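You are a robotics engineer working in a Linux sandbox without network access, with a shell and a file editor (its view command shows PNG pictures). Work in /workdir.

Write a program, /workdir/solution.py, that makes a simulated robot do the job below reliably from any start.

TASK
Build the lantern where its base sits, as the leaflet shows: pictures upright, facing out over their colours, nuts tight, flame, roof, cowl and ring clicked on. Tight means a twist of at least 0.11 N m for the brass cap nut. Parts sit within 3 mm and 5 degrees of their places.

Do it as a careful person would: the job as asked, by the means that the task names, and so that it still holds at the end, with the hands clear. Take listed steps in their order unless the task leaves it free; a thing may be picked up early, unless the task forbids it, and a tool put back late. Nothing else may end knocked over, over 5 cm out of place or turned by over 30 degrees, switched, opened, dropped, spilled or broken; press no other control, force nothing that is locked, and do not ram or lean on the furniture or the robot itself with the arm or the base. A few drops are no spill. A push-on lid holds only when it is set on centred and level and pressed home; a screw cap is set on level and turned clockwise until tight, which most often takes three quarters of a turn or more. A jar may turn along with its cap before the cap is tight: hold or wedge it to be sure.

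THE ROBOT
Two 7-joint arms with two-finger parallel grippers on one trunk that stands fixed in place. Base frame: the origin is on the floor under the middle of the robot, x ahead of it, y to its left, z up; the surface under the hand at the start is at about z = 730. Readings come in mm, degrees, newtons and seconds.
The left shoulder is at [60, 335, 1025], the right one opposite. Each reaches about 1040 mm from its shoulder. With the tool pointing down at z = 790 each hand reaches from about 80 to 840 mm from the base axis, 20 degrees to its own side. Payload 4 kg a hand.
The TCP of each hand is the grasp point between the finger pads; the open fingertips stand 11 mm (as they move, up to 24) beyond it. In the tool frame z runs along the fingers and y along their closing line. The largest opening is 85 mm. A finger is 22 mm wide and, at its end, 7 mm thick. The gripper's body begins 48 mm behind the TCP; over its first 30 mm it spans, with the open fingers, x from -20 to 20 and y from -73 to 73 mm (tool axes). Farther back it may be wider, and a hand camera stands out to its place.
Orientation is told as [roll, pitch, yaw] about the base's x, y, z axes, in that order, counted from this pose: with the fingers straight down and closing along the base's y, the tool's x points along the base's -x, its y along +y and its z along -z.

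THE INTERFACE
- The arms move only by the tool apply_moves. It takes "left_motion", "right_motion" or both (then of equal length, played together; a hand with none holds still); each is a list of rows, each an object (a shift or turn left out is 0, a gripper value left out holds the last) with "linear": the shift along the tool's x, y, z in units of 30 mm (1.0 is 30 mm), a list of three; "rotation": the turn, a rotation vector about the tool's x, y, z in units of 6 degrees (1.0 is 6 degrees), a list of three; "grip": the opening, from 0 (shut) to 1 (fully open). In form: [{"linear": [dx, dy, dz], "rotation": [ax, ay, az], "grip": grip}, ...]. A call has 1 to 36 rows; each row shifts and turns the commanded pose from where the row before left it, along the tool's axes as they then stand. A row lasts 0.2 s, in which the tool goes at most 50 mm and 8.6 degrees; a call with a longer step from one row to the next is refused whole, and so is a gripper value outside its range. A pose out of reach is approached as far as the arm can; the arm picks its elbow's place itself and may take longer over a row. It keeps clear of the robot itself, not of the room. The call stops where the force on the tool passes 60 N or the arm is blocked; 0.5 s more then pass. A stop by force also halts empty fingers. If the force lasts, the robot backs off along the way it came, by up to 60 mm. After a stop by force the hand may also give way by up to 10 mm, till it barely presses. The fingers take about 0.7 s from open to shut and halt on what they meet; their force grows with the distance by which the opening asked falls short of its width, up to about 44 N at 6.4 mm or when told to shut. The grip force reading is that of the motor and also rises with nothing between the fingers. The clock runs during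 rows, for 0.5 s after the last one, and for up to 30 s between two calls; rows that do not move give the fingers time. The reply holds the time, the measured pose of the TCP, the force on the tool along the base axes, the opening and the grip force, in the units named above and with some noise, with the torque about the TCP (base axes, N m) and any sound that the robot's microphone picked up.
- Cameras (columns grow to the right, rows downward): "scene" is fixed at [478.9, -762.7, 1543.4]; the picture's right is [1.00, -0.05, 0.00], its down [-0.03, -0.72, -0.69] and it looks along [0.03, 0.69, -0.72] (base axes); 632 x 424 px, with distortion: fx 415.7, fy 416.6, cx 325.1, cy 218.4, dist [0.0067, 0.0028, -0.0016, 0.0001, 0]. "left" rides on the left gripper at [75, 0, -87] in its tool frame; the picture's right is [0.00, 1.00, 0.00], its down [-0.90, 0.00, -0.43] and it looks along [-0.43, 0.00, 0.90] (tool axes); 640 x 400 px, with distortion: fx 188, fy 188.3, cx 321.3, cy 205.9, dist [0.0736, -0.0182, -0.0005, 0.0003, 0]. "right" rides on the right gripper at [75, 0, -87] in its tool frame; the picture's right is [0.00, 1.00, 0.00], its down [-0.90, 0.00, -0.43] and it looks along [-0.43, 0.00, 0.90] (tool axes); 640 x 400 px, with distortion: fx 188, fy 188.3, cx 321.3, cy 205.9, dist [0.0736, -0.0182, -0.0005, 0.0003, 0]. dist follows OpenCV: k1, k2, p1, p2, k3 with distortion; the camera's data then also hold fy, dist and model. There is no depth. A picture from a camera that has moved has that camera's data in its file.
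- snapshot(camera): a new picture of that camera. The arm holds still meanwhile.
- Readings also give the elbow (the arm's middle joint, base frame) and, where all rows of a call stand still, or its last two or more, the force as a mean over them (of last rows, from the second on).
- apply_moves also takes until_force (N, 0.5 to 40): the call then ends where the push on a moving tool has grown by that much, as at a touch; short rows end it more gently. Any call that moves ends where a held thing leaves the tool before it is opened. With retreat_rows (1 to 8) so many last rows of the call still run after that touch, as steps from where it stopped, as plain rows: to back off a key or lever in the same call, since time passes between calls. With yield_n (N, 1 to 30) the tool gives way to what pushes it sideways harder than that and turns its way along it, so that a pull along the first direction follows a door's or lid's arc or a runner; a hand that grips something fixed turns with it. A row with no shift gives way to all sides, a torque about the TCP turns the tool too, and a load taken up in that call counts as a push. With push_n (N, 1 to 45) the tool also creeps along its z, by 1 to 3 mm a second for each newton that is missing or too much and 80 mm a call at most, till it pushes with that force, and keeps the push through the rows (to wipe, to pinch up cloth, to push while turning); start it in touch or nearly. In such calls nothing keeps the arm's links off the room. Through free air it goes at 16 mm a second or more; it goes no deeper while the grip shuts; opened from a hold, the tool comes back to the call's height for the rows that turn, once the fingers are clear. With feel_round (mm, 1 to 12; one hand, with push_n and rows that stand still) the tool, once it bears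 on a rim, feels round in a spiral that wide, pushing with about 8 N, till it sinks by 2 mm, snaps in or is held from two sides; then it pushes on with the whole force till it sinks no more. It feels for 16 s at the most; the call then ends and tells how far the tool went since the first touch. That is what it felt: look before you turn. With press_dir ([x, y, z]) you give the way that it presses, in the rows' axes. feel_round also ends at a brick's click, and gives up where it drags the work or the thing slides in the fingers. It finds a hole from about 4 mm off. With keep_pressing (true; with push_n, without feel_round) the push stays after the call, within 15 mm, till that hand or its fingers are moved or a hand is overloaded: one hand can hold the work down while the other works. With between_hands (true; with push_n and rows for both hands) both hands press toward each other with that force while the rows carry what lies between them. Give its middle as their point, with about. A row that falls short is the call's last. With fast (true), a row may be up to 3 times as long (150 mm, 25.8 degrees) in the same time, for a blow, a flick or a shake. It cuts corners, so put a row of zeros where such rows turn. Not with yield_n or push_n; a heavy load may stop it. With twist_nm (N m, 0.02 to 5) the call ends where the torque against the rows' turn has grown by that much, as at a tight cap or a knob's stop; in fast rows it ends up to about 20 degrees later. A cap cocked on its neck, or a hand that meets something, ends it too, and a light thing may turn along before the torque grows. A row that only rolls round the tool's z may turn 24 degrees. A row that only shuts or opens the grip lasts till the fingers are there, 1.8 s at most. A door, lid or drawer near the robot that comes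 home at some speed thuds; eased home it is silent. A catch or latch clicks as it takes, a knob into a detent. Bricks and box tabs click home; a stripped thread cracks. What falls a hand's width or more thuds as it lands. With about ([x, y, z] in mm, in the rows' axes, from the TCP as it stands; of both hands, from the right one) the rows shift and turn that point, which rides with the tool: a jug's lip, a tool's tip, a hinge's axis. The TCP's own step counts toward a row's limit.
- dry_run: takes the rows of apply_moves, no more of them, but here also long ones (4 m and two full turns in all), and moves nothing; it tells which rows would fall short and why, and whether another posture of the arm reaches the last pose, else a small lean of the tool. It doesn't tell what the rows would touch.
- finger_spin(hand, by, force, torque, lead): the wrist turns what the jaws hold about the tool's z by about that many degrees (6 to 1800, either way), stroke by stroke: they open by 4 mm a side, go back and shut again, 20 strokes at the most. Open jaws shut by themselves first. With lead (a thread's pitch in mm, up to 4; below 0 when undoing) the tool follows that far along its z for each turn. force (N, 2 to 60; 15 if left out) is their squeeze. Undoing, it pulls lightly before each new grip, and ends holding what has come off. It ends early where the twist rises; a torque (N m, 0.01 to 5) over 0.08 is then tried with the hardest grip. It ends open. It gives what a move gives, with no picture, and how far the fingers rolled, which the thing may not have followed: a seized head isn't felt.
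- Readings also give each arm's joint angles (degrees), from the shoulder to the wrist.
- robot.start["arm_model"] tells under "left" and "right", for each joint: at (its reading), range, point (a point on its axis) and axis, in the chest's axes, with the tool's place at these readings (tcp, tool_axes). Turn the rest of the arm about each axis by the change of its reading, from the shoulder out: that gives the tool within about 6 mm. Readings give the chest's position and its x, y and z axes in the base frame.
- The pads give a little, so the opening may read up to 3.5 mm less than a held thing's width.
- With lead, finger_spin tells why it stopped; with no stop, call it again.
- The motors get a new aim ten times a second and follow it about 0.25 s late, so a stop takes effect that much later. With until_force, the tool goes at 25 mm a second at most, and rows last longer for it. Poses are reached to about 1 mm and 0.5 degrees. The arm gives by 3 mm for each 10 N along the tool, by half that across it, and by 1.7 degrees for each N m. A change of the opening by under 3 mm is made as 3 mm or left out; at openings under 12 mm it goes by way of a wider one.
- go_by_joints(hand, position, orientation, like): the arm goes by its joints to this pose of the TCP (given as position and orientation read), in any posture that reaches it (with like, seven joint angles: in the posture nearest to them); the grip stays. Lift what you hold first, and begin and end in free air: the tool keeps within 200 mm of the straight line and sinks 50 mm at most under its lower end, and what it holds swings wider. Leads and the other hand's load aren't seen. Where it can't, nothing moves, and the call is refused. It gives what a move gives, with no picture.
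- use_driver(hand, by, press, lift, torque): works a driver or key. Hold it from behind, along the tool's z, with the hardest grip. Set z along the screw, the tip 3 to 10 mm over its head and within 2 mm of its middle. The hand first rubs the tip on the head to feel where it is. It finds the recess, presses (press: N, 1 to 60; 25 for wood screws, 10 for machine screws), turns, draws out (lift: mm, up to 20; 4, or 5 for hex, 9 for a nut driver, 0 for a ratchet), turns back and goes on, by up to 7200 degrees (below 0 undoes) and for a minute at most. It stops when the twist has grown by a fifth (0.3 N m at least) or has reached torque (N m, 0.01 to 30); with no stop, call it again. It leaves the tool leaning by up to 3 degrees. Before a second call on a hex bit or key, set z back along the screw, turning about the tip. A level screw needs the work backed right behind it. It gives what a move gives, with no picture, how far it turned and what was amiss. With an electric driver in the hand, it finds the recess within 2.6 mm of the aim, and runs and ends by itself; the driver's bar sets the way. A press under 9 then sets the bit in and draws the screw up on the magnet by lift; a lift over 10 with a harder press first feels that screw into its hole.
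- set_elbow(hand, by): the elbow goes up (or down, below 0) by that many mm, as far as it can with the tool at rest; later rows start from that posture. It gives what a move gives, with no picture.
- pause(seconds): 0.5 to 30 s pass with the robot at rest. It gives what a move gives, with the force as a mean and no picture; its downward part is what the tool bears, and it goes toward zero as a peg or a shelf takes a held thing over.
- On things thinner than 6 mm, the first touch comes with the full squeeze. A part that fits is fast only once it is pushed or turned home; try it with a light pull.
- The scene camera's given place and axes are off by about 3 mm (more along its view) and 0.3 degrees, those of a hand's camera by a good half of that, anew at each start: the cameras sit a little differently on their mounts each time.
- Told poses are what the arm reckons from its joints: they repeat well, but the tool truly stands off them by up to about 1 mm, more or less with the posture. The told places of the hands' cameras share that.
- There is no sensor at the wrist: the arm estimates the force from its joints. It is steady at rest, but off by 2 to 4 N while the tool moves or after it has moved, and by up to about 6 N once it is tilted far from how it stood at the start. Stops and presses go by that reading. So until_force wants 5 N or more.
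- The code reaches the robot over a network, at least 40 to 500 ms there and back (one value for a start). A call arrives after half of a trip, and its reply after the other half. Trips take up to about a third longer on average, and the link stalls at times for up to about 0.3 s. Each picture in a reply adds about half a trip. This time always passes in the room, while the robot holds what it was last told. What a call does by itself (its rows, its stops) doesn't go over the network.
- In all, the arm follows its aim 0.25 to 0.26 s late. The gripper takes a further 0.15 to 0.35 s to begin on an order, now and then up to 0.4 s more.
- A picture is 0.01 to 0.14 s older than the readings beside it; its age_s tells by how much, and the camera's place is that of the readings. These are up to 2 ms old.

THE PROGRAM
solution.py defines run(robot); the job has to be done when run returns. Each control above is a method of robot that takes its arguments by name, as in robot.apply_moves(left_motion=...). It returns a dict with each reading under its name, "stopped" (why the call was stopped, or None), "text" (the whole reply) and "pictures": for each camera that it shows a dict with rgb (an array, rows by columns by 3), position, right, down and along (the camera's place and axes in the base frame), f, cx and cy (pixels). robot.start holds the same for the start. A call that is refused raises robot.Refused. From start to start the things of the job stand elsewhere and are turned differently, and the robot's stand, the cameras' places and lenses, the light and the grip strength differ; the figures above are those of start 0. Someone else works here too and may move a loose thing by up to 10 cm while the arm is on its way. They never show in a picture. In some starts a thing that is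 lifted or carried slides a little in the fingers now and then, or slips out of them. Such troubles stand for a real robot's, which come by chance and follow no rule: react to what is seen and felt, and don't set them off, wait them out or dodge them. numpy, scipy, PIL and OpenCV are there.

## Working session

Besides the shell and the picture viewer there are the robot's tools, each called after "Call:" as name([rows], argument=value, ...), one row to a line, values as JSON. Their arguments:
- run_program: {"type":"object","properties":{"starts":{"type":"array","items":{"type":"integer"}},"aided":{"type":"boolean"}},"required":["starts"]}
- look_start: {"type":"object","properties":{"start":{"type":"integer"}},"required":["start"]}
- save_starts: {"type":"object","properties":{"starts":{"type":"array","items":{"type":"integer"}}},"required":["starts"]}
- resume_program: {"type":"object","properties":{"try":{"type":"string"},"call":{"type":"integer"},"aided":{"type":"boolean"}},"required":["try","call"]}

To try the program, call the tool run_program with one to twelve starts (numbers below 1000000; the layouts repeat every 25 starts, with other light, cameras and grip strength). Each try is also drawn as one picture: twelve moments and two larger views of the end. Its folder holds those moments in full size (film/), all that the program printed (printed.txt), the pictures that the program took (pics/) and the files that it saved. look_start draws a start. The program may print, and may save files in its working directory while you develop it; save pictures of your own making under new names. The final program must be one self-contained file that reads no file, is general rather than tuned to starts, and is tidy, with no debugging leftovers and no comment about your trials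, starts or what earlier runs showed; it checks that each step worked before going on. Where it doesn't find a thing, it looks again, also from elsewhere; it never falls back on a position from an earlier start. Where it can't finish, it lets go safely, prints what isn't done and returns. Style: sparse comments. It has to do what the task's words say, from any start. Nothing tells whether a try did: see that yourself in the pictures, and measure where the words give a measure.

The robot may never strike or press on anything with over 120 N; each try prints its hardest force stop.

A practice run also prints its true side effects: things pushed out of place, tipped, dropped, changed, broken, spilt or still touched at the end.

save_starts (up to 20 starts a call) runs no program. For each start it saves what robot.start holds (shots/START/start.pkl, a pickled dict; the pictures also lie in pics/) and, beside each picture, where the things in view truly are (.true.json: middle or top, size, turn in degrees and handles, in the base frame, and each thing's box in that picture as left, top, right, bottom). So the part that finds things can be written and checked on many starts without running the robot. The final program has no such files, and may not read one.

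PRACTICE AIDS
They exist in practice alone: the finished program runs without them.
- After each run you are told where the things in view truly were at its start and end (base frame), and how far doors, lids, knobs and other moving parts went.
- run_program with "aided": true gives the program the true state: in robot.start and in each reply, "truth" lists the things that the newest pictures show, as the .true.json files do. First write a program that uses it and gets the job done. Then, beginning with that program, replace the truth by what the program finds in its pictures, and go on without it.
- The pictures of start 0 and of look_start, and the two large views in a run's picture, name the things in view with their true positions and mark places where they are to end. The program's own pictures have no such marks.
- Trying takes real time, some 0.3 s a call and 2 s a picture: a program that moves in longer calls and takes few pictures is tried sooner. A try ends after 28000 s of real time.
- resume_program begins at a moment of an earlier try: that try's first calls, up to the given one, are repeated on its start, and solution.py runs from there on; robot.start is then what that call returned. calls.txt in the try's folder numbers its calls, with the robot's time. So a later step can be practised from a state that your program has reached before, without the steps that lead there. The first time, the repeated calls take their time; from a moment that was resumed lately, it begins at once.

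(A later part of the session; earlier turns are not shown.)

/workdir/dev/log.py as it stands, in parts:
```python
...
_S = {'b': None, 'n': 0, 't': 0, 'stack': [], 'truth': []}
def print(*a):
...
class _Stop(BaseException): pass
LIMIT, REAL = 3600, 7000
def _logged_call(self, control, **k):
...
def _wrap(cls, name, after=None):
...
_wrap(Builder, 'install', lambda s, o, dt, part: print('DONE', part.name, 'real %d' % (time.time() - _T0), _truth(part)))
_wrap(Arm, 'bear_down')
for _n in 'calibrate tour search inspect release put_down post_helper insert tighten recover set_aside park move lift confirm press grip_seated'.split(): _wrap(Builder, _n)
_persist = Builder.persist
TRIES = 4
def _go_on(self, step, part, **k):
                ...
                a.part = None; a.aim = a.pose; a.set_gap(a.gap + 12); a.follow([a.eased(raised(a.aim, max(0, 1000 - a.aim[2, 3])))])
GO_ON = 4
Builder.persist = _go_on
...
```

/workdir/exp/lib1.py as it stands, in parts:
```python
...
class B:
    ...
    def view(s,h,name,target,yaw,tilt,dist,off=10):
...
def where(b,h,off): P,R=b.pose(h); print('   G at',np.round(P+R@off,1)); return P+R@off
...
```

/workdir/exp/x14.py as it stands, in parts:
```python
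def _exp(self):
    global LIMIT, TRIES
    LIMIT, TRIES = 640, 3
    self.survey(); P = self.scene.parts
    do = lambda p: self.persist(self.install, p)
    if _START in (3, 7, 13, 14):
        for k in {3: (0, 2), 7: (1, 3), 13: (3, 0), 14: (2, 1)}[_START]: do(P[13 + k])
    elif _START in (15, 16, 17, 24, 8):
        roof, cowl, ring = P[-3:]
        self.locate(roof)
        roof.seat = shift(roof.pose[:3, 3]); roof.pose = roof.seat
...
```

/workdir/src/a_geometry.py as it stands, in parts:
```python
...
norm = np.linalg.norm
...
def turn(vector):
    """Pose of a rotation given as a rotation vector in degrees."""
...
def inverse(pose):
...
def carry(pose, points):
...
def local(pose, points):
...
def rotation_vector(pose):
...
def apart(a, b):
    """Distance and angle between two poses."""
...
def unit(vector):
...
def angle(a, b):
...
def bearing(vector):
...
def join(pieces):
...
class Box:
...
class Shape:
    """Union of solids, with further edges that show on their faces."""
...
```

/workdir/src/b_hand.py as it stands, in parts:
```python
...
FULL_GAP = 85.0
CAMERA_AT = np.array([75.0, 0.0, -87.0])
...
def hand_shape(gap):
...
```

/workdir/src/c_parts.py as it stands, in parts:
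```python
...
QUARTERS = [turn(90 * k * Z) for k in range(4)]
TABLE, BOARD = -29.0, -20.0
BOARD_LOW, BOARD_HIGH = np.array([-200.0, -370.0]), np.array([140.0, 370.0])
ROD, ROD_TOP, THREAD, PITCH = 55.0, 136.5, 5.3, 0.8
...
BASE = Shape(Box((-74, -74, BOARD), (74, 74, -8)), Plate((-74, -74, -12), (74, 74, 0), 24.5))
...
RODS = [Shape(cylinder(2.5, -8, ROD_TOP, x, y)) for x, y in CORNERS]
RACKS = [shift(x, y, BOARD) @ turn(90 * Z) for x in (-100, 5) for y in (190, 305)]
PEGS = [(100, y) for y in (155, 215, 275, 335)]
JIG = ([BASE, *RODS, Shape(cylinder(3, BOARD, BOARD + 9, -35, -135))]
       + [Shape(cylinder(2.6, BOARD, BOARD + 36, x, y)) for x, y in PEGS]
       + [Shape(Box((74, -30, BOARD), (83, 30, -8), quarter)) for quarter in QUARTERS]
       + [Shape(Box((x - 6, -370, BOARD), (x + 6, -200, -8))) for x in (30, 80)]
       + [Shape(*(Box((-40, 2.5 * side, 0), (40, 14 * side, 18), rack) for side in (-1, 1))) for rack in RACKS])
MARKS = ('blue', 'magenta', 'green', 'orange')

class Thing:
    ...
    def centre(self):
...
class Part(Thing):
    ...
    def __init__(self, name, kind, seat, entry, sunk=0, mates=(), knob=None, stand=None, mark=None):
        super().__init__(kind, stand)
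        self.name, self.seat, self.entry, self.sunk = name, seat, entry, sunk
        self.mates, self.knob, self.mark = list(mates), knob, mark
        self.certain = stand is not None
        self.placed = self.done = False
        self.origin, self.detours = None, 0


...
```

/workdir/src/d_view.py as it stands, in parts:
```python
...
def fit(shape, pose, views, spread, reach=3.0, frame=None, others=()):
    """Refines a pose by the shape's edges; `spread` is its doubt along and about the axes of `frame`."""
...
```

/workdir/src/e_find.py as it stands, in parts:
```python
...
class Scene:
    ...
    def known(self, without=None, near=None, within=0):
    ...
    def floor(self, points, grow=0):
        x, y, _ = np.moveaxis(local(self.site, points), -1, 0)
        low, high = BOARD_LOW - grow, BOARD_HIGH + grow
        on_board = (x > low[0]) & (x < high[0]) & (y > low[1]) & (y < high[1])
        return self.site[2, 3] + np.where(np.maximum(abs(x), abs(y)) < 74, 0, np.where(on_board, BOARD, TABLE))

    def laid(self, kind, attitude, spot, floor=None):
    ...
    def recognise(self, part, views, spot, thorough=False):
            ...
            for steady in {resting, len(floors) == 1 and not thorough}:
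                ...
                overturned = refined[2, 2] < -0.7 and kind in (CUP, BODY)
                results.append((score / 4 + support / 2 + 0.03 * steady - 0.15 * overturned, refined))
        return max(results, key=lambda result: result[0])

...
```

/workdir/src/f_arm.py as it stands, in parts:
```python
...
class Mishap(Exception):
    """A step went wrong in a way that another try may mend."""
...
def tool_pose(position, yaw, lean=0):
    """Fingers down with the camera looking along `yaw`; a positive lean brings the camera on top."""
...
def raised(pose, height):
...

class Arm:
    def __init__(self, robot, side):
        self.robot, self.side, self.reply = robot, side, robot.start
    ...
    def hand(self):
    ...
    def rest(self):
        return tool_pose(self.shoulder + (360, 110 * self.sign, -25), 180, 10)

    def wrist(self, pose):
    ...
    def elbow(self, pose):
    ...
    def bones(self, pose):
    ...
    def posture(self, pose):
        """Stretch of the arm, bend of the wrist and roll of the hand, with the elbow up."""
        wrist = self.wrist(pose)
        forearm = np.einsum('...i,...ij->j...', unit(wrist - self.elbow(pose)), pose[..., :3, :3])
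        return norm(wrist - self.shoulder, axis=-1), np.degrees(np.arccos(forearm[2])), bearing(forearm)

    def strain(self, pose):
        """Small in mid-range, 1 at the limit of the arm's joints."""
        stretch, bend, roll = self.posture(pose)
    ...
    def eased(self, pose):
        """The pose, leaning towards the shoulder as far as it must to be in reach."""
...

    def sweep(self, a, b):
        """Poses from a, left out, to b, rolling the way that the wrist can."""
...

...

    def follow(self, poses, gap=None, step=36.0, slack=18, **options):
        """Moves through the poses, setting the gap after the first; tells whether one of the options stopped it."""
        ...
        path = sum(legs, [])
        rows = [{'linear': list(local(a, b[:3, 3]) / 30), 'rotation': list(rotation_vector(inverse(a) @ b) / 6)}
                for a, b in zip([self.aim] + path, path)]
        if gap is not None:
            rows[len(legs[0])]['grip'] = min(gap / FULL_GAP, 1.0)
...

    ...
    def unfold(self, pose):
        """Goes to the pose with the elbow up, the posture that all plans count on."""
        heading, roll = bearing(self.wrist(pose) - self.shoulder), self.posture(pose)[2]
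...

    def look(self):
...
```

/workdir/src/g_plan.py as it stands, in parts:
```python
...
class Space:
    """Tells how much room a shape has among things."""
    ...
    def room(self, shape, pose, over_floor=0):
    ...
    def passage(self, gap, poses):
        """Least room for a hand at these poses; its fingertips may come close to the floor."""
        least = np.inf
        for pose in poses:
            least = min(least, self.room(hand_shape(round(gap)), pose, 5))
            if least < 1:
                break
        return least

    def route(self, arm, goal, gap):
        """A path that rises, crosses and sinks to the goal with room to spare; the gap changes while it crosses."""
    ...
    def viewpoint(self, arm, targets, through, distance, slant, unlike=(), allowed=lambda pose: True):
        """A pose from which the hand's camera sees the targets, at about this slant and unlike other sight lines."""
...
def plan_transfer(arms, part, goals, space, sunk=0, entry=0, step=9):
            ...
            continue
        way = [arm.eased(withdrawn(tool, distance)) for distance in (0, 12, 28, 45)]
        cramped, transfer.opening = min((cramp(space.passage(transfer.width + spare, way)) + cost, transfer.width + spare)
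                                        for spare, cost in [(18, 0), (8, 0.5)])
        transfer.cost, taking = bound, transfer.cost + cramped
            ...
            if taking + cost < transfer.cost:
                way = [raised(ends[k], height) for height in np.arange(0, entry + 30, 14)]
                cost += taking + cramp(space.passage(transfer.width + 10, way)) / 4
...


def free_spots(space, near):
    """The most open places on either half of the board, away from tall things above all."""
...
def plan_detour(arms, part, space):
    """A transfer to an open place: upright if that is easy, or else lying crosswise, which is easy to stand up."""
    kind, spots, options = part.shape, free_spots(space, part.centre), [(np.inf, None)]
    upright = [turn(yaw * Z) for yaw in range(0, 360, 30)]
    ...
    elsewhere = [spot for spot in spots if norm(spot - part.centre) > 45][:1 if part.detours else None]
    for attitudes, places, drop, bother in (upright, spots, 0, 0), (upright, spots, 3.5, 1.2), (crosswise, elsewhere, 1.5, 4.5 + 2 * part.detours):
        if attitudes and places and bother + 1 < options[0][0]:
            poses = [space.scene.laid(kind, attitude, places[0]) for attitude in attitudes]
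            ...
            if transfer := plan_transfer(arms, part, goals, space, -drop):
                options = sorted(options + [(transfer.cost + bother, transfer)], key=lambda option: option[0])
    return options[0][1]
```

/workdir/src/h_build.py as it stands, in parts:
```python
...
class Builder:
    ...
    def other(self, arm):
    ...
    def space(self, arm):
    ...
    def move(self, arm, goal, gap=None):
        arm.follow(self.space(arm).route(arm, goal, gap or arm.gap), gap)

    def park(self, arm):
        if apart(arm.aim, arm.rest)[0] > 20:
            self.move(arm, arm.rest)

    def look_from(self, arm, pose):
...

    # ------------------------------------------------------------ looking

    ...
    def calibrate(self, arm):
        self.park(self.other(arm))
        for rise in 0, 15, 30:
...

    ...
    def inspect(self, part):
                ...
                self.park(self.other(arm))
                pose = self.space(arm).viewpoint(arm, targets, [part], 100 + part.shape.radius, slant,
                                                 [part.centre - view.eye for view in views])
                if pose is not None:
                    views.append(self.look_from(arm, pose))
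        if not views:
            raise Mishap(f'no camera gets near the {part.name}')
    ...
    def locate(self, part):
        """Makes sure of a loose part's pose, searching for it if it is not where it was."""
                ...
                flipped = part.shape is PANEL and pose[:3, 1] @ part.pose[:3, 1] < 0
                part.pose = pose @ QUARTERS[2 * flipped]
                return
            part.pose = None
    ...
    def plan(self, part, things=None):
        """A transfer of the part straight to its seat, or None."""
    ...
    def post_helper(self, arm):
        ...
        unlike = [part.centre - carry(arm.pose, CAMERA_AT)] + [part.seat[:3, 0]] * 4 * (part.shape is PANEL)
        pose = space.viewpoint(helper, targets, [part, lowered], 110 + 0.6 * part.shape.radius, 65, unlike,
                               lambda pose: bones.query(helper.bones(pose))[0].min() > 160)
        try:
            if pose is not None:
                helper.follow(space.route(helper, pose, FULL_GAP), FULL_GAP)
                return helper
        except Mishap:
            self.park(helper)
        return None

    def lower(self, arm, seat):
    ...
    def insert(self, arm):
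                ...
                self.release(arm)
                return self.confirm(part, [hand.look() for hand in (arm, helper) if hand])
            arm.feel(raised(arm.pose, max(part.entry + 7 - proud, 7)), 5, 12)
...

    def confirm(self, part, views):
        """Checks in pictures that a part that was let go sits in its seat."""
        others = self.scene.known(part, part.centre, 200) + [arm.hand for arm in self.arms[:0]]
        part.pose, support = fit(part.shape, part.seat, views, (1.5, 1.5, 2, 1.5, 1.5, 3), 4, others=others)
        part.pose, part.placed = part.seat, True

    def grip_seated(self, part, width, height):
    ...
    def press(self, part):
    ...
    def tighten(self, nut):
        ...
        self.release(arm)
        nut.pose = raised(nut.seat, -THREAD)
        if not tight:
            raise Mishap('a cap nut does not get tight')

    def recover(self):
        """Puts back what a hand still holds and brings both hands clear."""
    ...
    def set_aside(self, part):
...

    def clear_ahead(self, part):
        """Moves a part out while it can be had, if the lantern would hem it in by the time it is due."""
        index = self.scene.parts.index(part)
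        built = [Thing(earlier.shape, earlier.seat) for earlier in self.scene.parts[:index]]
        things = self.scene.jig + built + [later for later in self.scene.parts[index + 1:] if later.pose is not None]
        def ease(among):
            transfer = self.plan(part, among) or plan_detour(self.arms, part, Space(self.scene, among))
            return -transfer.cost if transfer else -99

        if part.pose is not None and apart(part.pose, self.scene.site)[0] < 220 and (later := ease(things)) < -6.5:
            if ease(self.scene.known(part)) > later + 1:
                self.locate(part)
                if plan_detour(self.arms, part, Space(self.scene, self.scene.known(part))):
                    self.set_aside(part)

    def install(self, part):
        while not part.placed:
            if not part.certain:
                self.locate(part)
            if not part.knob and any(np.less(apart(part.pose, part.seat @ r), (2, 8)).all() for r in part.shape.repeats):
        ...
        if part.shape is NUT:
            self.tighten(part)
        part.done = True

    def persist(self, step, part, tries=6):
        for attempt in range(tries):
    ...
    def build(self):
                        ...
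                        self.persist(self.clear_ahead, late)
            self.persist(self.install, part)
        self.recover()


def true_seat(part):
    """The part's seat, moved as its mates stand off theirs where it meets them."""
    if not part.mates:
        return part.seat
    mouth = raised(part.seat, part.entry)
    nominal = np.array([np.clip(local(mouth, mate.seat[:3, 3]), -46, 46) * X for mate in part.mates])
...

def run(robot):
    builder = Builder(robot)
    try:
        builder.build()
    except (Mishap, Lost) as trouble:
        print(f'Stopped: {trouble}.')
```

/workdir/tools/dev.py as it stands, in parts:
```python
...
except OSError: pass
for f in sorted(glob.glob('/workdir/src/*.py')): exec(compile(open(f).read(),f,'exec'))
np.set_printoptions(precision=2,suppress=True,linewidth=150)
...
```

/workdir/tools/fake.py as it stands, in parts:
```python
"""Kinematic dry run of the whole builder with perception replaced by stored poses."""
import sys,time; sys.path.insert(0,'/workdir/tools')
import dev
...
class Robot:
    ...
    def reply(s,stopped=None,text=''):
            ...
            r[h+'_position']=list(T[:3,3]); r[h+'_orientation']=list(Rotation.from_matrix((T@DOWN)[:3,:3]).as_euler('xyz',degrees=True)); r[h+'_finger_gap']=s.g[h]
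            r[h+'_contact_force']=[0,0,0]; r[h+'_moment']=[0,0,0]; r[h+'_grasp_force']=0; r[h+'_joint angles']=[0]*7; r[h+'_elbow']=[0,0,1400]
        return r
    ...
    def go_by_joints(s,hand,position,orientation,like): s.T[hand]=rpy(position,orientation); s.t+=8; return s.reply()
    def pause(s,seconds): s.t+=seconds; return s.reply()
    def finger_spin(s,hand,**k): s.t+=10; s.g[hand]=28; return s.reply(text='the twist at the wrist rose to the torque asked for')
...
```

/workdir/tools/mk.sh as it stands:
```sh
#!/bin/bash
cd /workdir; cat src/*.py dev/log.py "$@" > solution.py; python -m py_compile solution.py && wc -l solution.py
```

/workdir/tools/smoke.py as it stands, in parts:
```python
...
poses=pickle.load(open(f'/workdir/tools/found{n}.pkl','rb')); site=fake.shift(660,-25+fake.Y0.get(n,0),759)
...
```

```bash
cd /workdir && cat tools/ed.py && cp -r src /tmp/src015 && cat > /tmp/e.py <<'E'
import sys; sys.path.insert(0,'/workdir/tools')
def sub(f,a,b):
    p='/workdir/src/'+f+'.py'; s=open(p).read(); assert s.count(a)==1,(f,a,s.count(a)); open(p,'w').write(s.replace(a,b))
# arm
sub('f_arm','''class Arm:
''','''def rows_through(poses):
    return [{'linear': list(local(a, b[:3, 3]) / 30), 'rotation': list(rotation_vector(inverse(a) @ b) / 6)}
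            for a, b in zip(poses, poses[1:])]


class Arm:
''')
sub('f_arm','''        return tool_pose(self.shoulder + (360, 110 * self.sign, -25), 180, 10)
''','''        return tool_pose(self.shoulder + (390, 190 * self.sign, -25), 180)

    @property
    def tangled(self):
        """Whether the shoulder or the wrist has flipped out of the posture that all plans count on."""
        joints = self.reply[self.side + '_joint angles']
        return joints[1] < 0 or abs(joints[2]) > 110 or abs(joints[4]) > 100
''')
sub('f_arm','''        wrist = self.wrist(pose)
        forearm = np.einsum('...i,...ij->j...', unit(wrist - self.elbow(pose)), pose[..., :3, :3])
        return norm(wrist - self.shoulder, axis=-1), np.degrees(np.arccos(forearm[2])), bearing(forearm)
''','''        wrist = self.wrist(pose)
        forearm = unit(wrist - self.elbow(pose))
        x, y, z = np.einsum('...i,...ij->j...', forearm, pose[..., :3, :3])
        downward = np.sign(forearm[..., 2] * z - pose[..., 2, 2])
        return norm(wrist - self.shoulder, axis=-1), np.degrees(np.arccos(z)), bearing(downward * np.array([x, y]))
''')
sub('f_arm','''    def sweep(self, a, b):''','''    def aloft(self, pose):
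        """The pose, moved to a height where the arm may change its posture."""
        return self.eased(raised(pose, max(self.shoulder[2] + 45 - pose[2, 3], 0)))

    def sweep(self, a, b):''')
sub('f_arm','''        rows = [{'linear': list(local(a, b[:3, 3]) / 30), 'rotation': list(rotation_vector(inverse(a) @ b) / 6)}
                for a, b in zip([self.aim] + path, path)]
''','''        rows = rows_through([self.aim] + path)
''')
sub('f_arm','''    def follow(self,''','''    def manages(self, poses):
        rows = rows_through([self.aim] + poses[:-1:1 + len(poses) // 35] + poses[-1:])
        return 'fall short' not in self.robot.dry_run(**{self.side + '_motion': rows})['text']

    def follow(self,''')
sub('f_arm','''        """Goes to the pose with the elbow up, the posture that all plans count on."""''','''        """Goes to the pose by its joints, and ends with the elbow up."""''')
# plan
sub('g_plan','''            least = min(least, self.room(hand_shape(round(gap)), pose, 5))
            if least < 1:
                break
''','''            room = self.room(hand_shape(round(gap)), pose, 5)
            least = min(least, room)
            if not 1 <= room < 25:
                break
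''')
sub('g_plan','''        """Least room for a hand at these poses; its fingertips may come close to the floor."""''','''        """Least room for a hand on its way out into the open; its fingertips may come close to the floor."""''')
sub('g_plan','''for distance in (0, 12, 28, 45)]
''','''for distance in (0, 12, 28, 45)]
        way += [arm.eased(raised(way[-1], height)) for height in range(16, 130, 16)]
''')
sub('g_plan','''                way = [raised(ends[k], height) for height in np.arange(0, entry + 30, 14)]''','''                way = [raised(ends[k], height) for height in np.arange(0, entry + 130, 14)]''')
sub('g_plan','''    kind, spots, options = part.shape, free_spots(space, part.centre), [(np.inf, None)]''','''    kind, spots, best = part.shape, free_spots(space, part.centre), None''')
sub('g_plan','''    for attitudes, places, drop, bother in (upright, spots, 0, 0), (upright, spots, 3.5, 1.2), (crosswise, elsewhere, 1.5, 4.5 + 2 * part.detours):
        if attitudes and places and bother + 1 < options[0][0]:''','''    for attitudes, places, drop, bother in [(upright, spots, 0, 0), (upright, spots, 3.5, 1.2),
                                            (crosswise, elsewhere, 1.5, 4.5 + 2 * part.detours)]:
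        if attitudes and places and not (best and best.cost < bother + 1):''')
sub('g_plan','''                options = sorted(options + [(transfer.cost + bother, transfer)], key=lambda option: option[0])
    return options[0][1]''','''                transfer.cost += bother
                best = best if best and best.cost < transfer.cost else transfer
    return best''')
# find
sub('c_parts','''PEGS = [(100, y) for y in (155, 215, 275, 335)]
''','''PEGS = [(100, y) for y in (155, 215, 275, 335)]
RAILS = [Shape(Box((x - 6, -370, BOARD), (x + 6, -200, -8))) for x in (30, 80)]
''')
sub('c_parts','''JIG = ([BASE, *RODS, ''','''JIG = ([BASE, *RODS, *RAILS, ''')
sub('c_parts','''       + [Shape(Box((x - 6, -370, BOARD), (x + 6, -200, -8))) for x in (30, 80)]
''','')
sub('c_parts','''MARKS = (''','''FLOORS = [Shape(Box((*BOARD_LOW, TABLE), (*BOARD_HIGH, BOARD))), *RAILS, BASE]
MARKS = (''')
sub('e_find','''        x, y, _ = np.moveaxis(local(self.site, points), -1, 0)
        low, high = BOARD_LOW - grow, BOARD_HIGH + grow
        on_board = (x > low[0]) & (x < high[0]) & (y > low[1]) & (y < high[1])
        return self.site[2, 3] + np.where(np.maximum(abs(x), abs(y)) < 74, 0, np.where(on_board, BOARD, TABLE))
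''','''        (x, y, _), height = np.moveaxis(local(self.site, points), -1, 0), TABLE
        for top in FLOORS:
            over = (abs(x - top.centre[0]) < top.half[0] + grow) & (abs(y - top.centre[1]) < top.half[1] + grow)
            height = np.where(over, top.centre[2] + top.half[2], height)
        return self.site[2, 3] + height
''')
sub('e_find','''                results.append((score / 4 + support / 2 + 0.03 * steady - 0.15 * overturned, refined))''','''                corners = carry(refined, kind.corners)
                buried = np.max(self.floor(corners, -2) - corners[:, 2]) > 4 and apart(refined, part.seat)[0] > 8
                results.append((score / 4 + support / 2 + 0.03 * steady - 0.15 * (overturned or buried), refined))''')
# build
sub('h_build','''        arm.follow(self.space(arm).route(arm, goal, gap or arm.gap), gap)

    def park(self, arm):
        if apart(arm.aim, arm.rest)[0] > 20:
            self.move(arm, arm.rest)
''','''        space = self.space(arm)
        path = space.route(arm, goal, gap or arm.gap)
        if not arm.manages(path):
            for roll in -50, 50, 0:
                if arm.manages(way_up := space.route(arm, arm.aloft(arm.aim @ turn(roll * Z)), arm.gap)):
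                    break
            arm.follow(way_up)
            arm.unfold(arm.aloft(goal))
            path = space.route(arm, goal, gap or arm.gap)
        arm.follow(path, gap)

    def park(self, arm):
        if apart(arm.aim, arm.rest)[0] > 20:
            self.move(arm, arm.rest)
        if arm.tangled:
            arm.unfold(arm.rest)

    def call_up(self, arm):
        self.park(self.other(arm))
        if arm.tangled:
            self.park(arm)
''')
s=open('/workdir/src/h_build.py').read()
i=s.index('    # ------------------------------------------------------------ looking')
open('/workdir/src/h_build.py','w').write(s[:i]+s[i:].replace('self.park(self.other(arm))','self.call_up(arm)'))
sub('h_build','''                pose = self.space(arm).viewpoint(arm, targets, [part], 100 + part.shape.radius, slant,
                                                 [part.centre - view.eye for view in views])
                if pose is not None:
                    views.append(self.look_from(arm, pose))
''','''                lines = [part.centre - view.eye for view in views]
                pose = self.space(arm).viewpoint(arm, targets, [part], 100 + part.shape.radius, slant, lines)
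                if pose is None or any(angle(part.centre - carry(pose, CAMERA_AT), other) < 15 for other in lines):
                    break
                views.append(self.look_from(arm, pose))
''')
sub('h_build','''        pose = space.viewpoint(helper, targets, [part, lowered], 110 + 0.6 * part.shape.radius, 65, unlike,
                               lambda pose: bones.query(helper.bones(pose))[0].min() > 160)
        try:
            if pose is not None:
                helper.follow(space.route(helper, pose, FULL_GAP), FULL_GAP)
                return helper
        except Mishap:
            self.park(helper)
        return None
''','''        for berth in 160, 200, 250:
            pose = space.viewpoint(helper, targets, [part, lowered], 110 + 0.6 * part.shape.radius, 65, unlike,
                                   lambda pose: bones.query(helper.bones(pose))[0].min() > berth)
            try:
                if pose is not None and helper.manages(path := space.route(helper, pose, FULL_GAP)):
                    helper.follow(path, FULL_GAP)
                    return helper
            except Mishap:
                self.park(helper)
        return None
''')
sub('h_build','''                return self.confirm(part, [hand.look() for hand in (arm, helper) if hand])''','''                self.confirm(part, part.seat, [hand.look() for hand in (arm, helper) if hand])
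                part.placed = True
                return''')
sub('h_build','''    def confirm(self, part, views):
        """Checks in pictures that a part that was let go sits in its seat."""
        others = self.scene.known(part, part.centre, 200) + [arm.hand for arm in self.arms[:0]]
        part.pose, support = fit(part.shape, part.seat, views, (1.5, 1.5, 2, 1.5, 1.5, 3), 4, others=others)
        part.pose, part.placed = part.seat, True
''','''    def confirm(self, part, seat, views):
        """Checks in pictures that a part that was let go sits in its seat."""
        others = self.scene.known(part, part.centre, 200)
        pose, support = fit(part.shape, seat, views, (1.5, 1.5, 2, 1.5, 1.5, 3), 4, others=others)
        part.pose = seat
        if support < 0.3 or norm(carry(pose, part.shape.centre) - part.centre) > 5:
            raise Mishap(f'the {part.name} is not seen in its seat')
''')
sub('h_build','''        nut.pose = raised(nut.seat, -THREAD)
        if not tight:
            raise Mishap('a cap nut does not get tight')
''','''        nut.pose = raised(nut.seat, -THREAD)
        if not tight:
            raise Mishap('a cap nut is not tight yet')
        self.confirm(nut, nut.pose, [arm.look()])
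''')
sub('h_build','''            self.tighten(part)
        part.done = True''','''            self.tighten(part)
        if part.knob:
            self.press(part)
        part.done = True''')
s=open('/workdir/src/h_build.py').read()
i=s.index('    def clear_ahead'); j=s.index('    def install')
s=s[:i]+'''    def clear_ahead(self, part):
        """Moves a part out while it can be had, if the lantern would hem it in by the time it is due."""
        def cost(things):
            transfer = self.plan(part, things) or plan_detour(self.arms, part, Space(self.scene, things))
            return transfer.cost if transfer else np.inf

        if part.pose is None or norm(local(self.scene.site, part.centre) - 50 * X) > 200:
            return
        if not part.inspected:
            self.locate(part)
        index = self.scene.parts.index(part)
        built = [Thing(earlier.shape, earlier.seat) for earlier in self.scene.parts[:index]]
        left = [later for later in self.scene.parts[index + 1:] if later.pose is not None]
        if cost(self.scene.jig + built + left) > max(cost(self.scene.known(part)) + 1, 3):
            self.locate(part)
            if plan_detour(self.arms, part, Space(self.scene, self.scene.known(part))):
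                self.set_aside(part)

'''+s[j:]
i=s.index('def run(robot)')
s=s[:i]+'''def run(robot):
    builder = Builder(robot)
    try:
        builder.build()
    except (Mishap, Lost) as trouble:
        print(f'Stopped: {trouble}.')
    builder.stand_back()
    left = [part.name for part in builder.scene.parts if not part.done] if builder.scene else ['everything']
    print('Not done: ' + ', '.join(left) + '.' if left else 'The lantern is built.')
'''
open('/workdir/src/h_build.py','w').write(s)
sub('h_build','''            self.persist(self.install, part)
        self.recover()
''','''            self.persist(self.install, part)

    def stand_back(self):
        for _ in range(3 if self.scene else 0):
            try:
                return self.recover()
            except Mishap as mishap:
                print(f'Trouble: {mishap}.')
''')
sub('h_build','''                part.pose = pose @ QUARTERS[2 * flipped]
''','''                part.pose, part.inspected = pose @ QUARTERS[2 * flipped], True
''')
sub('c_parts','''        self.placed = self.done = False''','''        self.inspected = self.placed = self.done = False''')
E
python /tmp/e.py && sed -i "s/    def pause(s,seconds)/    def dry_run(s,**k): assert len(list(k.values())[0])<=36; return {'text':'every row is in reach'}\n    def pause(s,seconds)/; s/r\[h+'_joint angles'\]=\[0\]\*7/r[h+'_joint angles']=[1]*7/" tools/fake.py && cat tools/all.sh && time tools/all.sh pl 2>&1 | sort -n | cut -c1-220
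```

```text
def sub(f,*pairs):
    f='/workdir/'+f; s=open(f).read()
    for a,b in zip(pairs[::2],pairs[1::2]):
        assert s.count(a)==1,(s.count(a),a)
        s=s.replace(a,b)
    open(f,'w').write(s)
def between(f,a,b,new):
    "replace from the start of a up to the start of b (None: end of file)"
    f='/workdir/'+f; s=open(f).read(); assert s.count(a)==1,(s.count(a),a)
    i=s.index(a); j=len(s) if b is None else s.index(b,i+1)
    open(f,'w').write(s[:i]+new+s[j:])
#!/bin/bash
# all.sh TOOL [starts]: run a tool over starts on both cores
cd /workdir; t=$1; shift; echo ${@:-$(seq 0 24)} | OMP_NUM_THREADS=1 xargs -n1 -P2 python tools/$t.py
0 10  | nut[162  85] L8.6(20) L8.6(20) L8.4(20): L9.5(20)
1 26  | nut[102 -34] S2.7 S2.7 --: -- | ring[  8 103] L5.9(17) L5.9(17) L6.1(17): L5.7(17)
2 10 
3 26  | nut[112 -36] S5.8 S5.8 S7.1: -- | ring[-159 -151] L5.6(17) L5.6(17) L5.6(17): L5.6(17)
4 13  | nut[-221  223] L6.6(20) L6.6(20) L6.6(20): L6.1(20) | ring[154 -63] L8.3(17) L8.3(17) L8.4(17): L8.4(17)
5 12  | ring[-38 143] L7.0(40) L7.0(40) L7.0(40): L5.7(17)
6 11  | ring[-109   22] L7.3(54) L7.3(54) L7.8(54): L9.0(54)
7 9  | ring[-187 -227] L5.7(17) L5.7(17) L5.7(17): L5.7(17)
8 5 
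9 8  | nut[-221  206] U6.1(20) U6.1(20) U6.1(20): U6.1(20)
10 9  | nut[177 144] L8.8(20) L8.8(20) L7.9(20): L7.9(20)
11 7 
12 5 
13 7 
14 7 
15 9  | ring[ -31 -105] L5.6(17) L5.6(17) L5.7(17): L5.6(17)
16 6 
17 9  | ring[-162 -312] L5.6(17) L5.6(17) L5.6(17): L5.6(17)
18 10  | ring[-136  -69] U5.8(40) U5.6(40) U5.6(40): U5.6(40)
19 8  | ring[103 -61] L7.5(17) L7.5(17) L10.2(17): --
20 7 
21 10  | nut[137  36] S2.5 S2.5 S3.0: S5.9 | ring[ -54 -136] L5.6(17) L5.6(17) L5.6(17): L5.6(17)
22 12  | nut[120  -9] S2.2 S2.2 S3.2: --
23 8  | nut[-216  -55] U5.9(20) U5.9(20) U6.3(20): U5.6(20)
24 25  | nut[102 -20] S4.2 S4.2 --: -- | ring[-42 150] -- -- --: L5.6(17)
real	2m33.856s
user	4m39.817s
sys	0m6.475s
```

```bash
cd /workdir && sed -i 's/for roll in -50, 50, 0:/for roll in 0, -50, 50:/' src/h_build.py && python - <<'E'
import sys; sys.path.insert(0,'/workdir/tools')
from ed import *
sub('dev/log.py',"_wrap(Arm, 'bear_down')","""_wrap(Arm, 'bear_down'); _wrap(Arm, 'unfold', lambda s, o, dt, *a: print('UNFOLDED', s.side, '/'.join(_S['stack'])))
def _manages(self, poses):
    t0 = time.time(); rows = rows_through([self.aim] + poses[:-1:1 + len(poses) // 35] + poses[-1:])
    text = self.robot.dry_run(**{self.side + '_motion': rows})['text']; _S['dry'] = _S.get('dry', 0) + time.time() - t0
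    if 'fall short' in text: print('SHORT', self.side, '/'.join(_S['stack']), len(rows), text[-170:], 'real %d' % _S['dry'])
    return 'fall short' not in text
Arm.manages = _manages""", "TRIES = 4","TRIES = 6","GO_ON = 4","GO_ON = 1","LIMIT, REAL = 3600, 7000","LIMIT, REAL = 3900, 7000")
E
tools/mk.sh && OMP_NUM_THREADS=1 python tools/smoke.py 24 2>&1 | tail -3
```

```text
1949 solution.py
   strain right [469.  10.  27.]
   strain right [486.  14.  44.]
sim 1418 calls 490 pics 178
```

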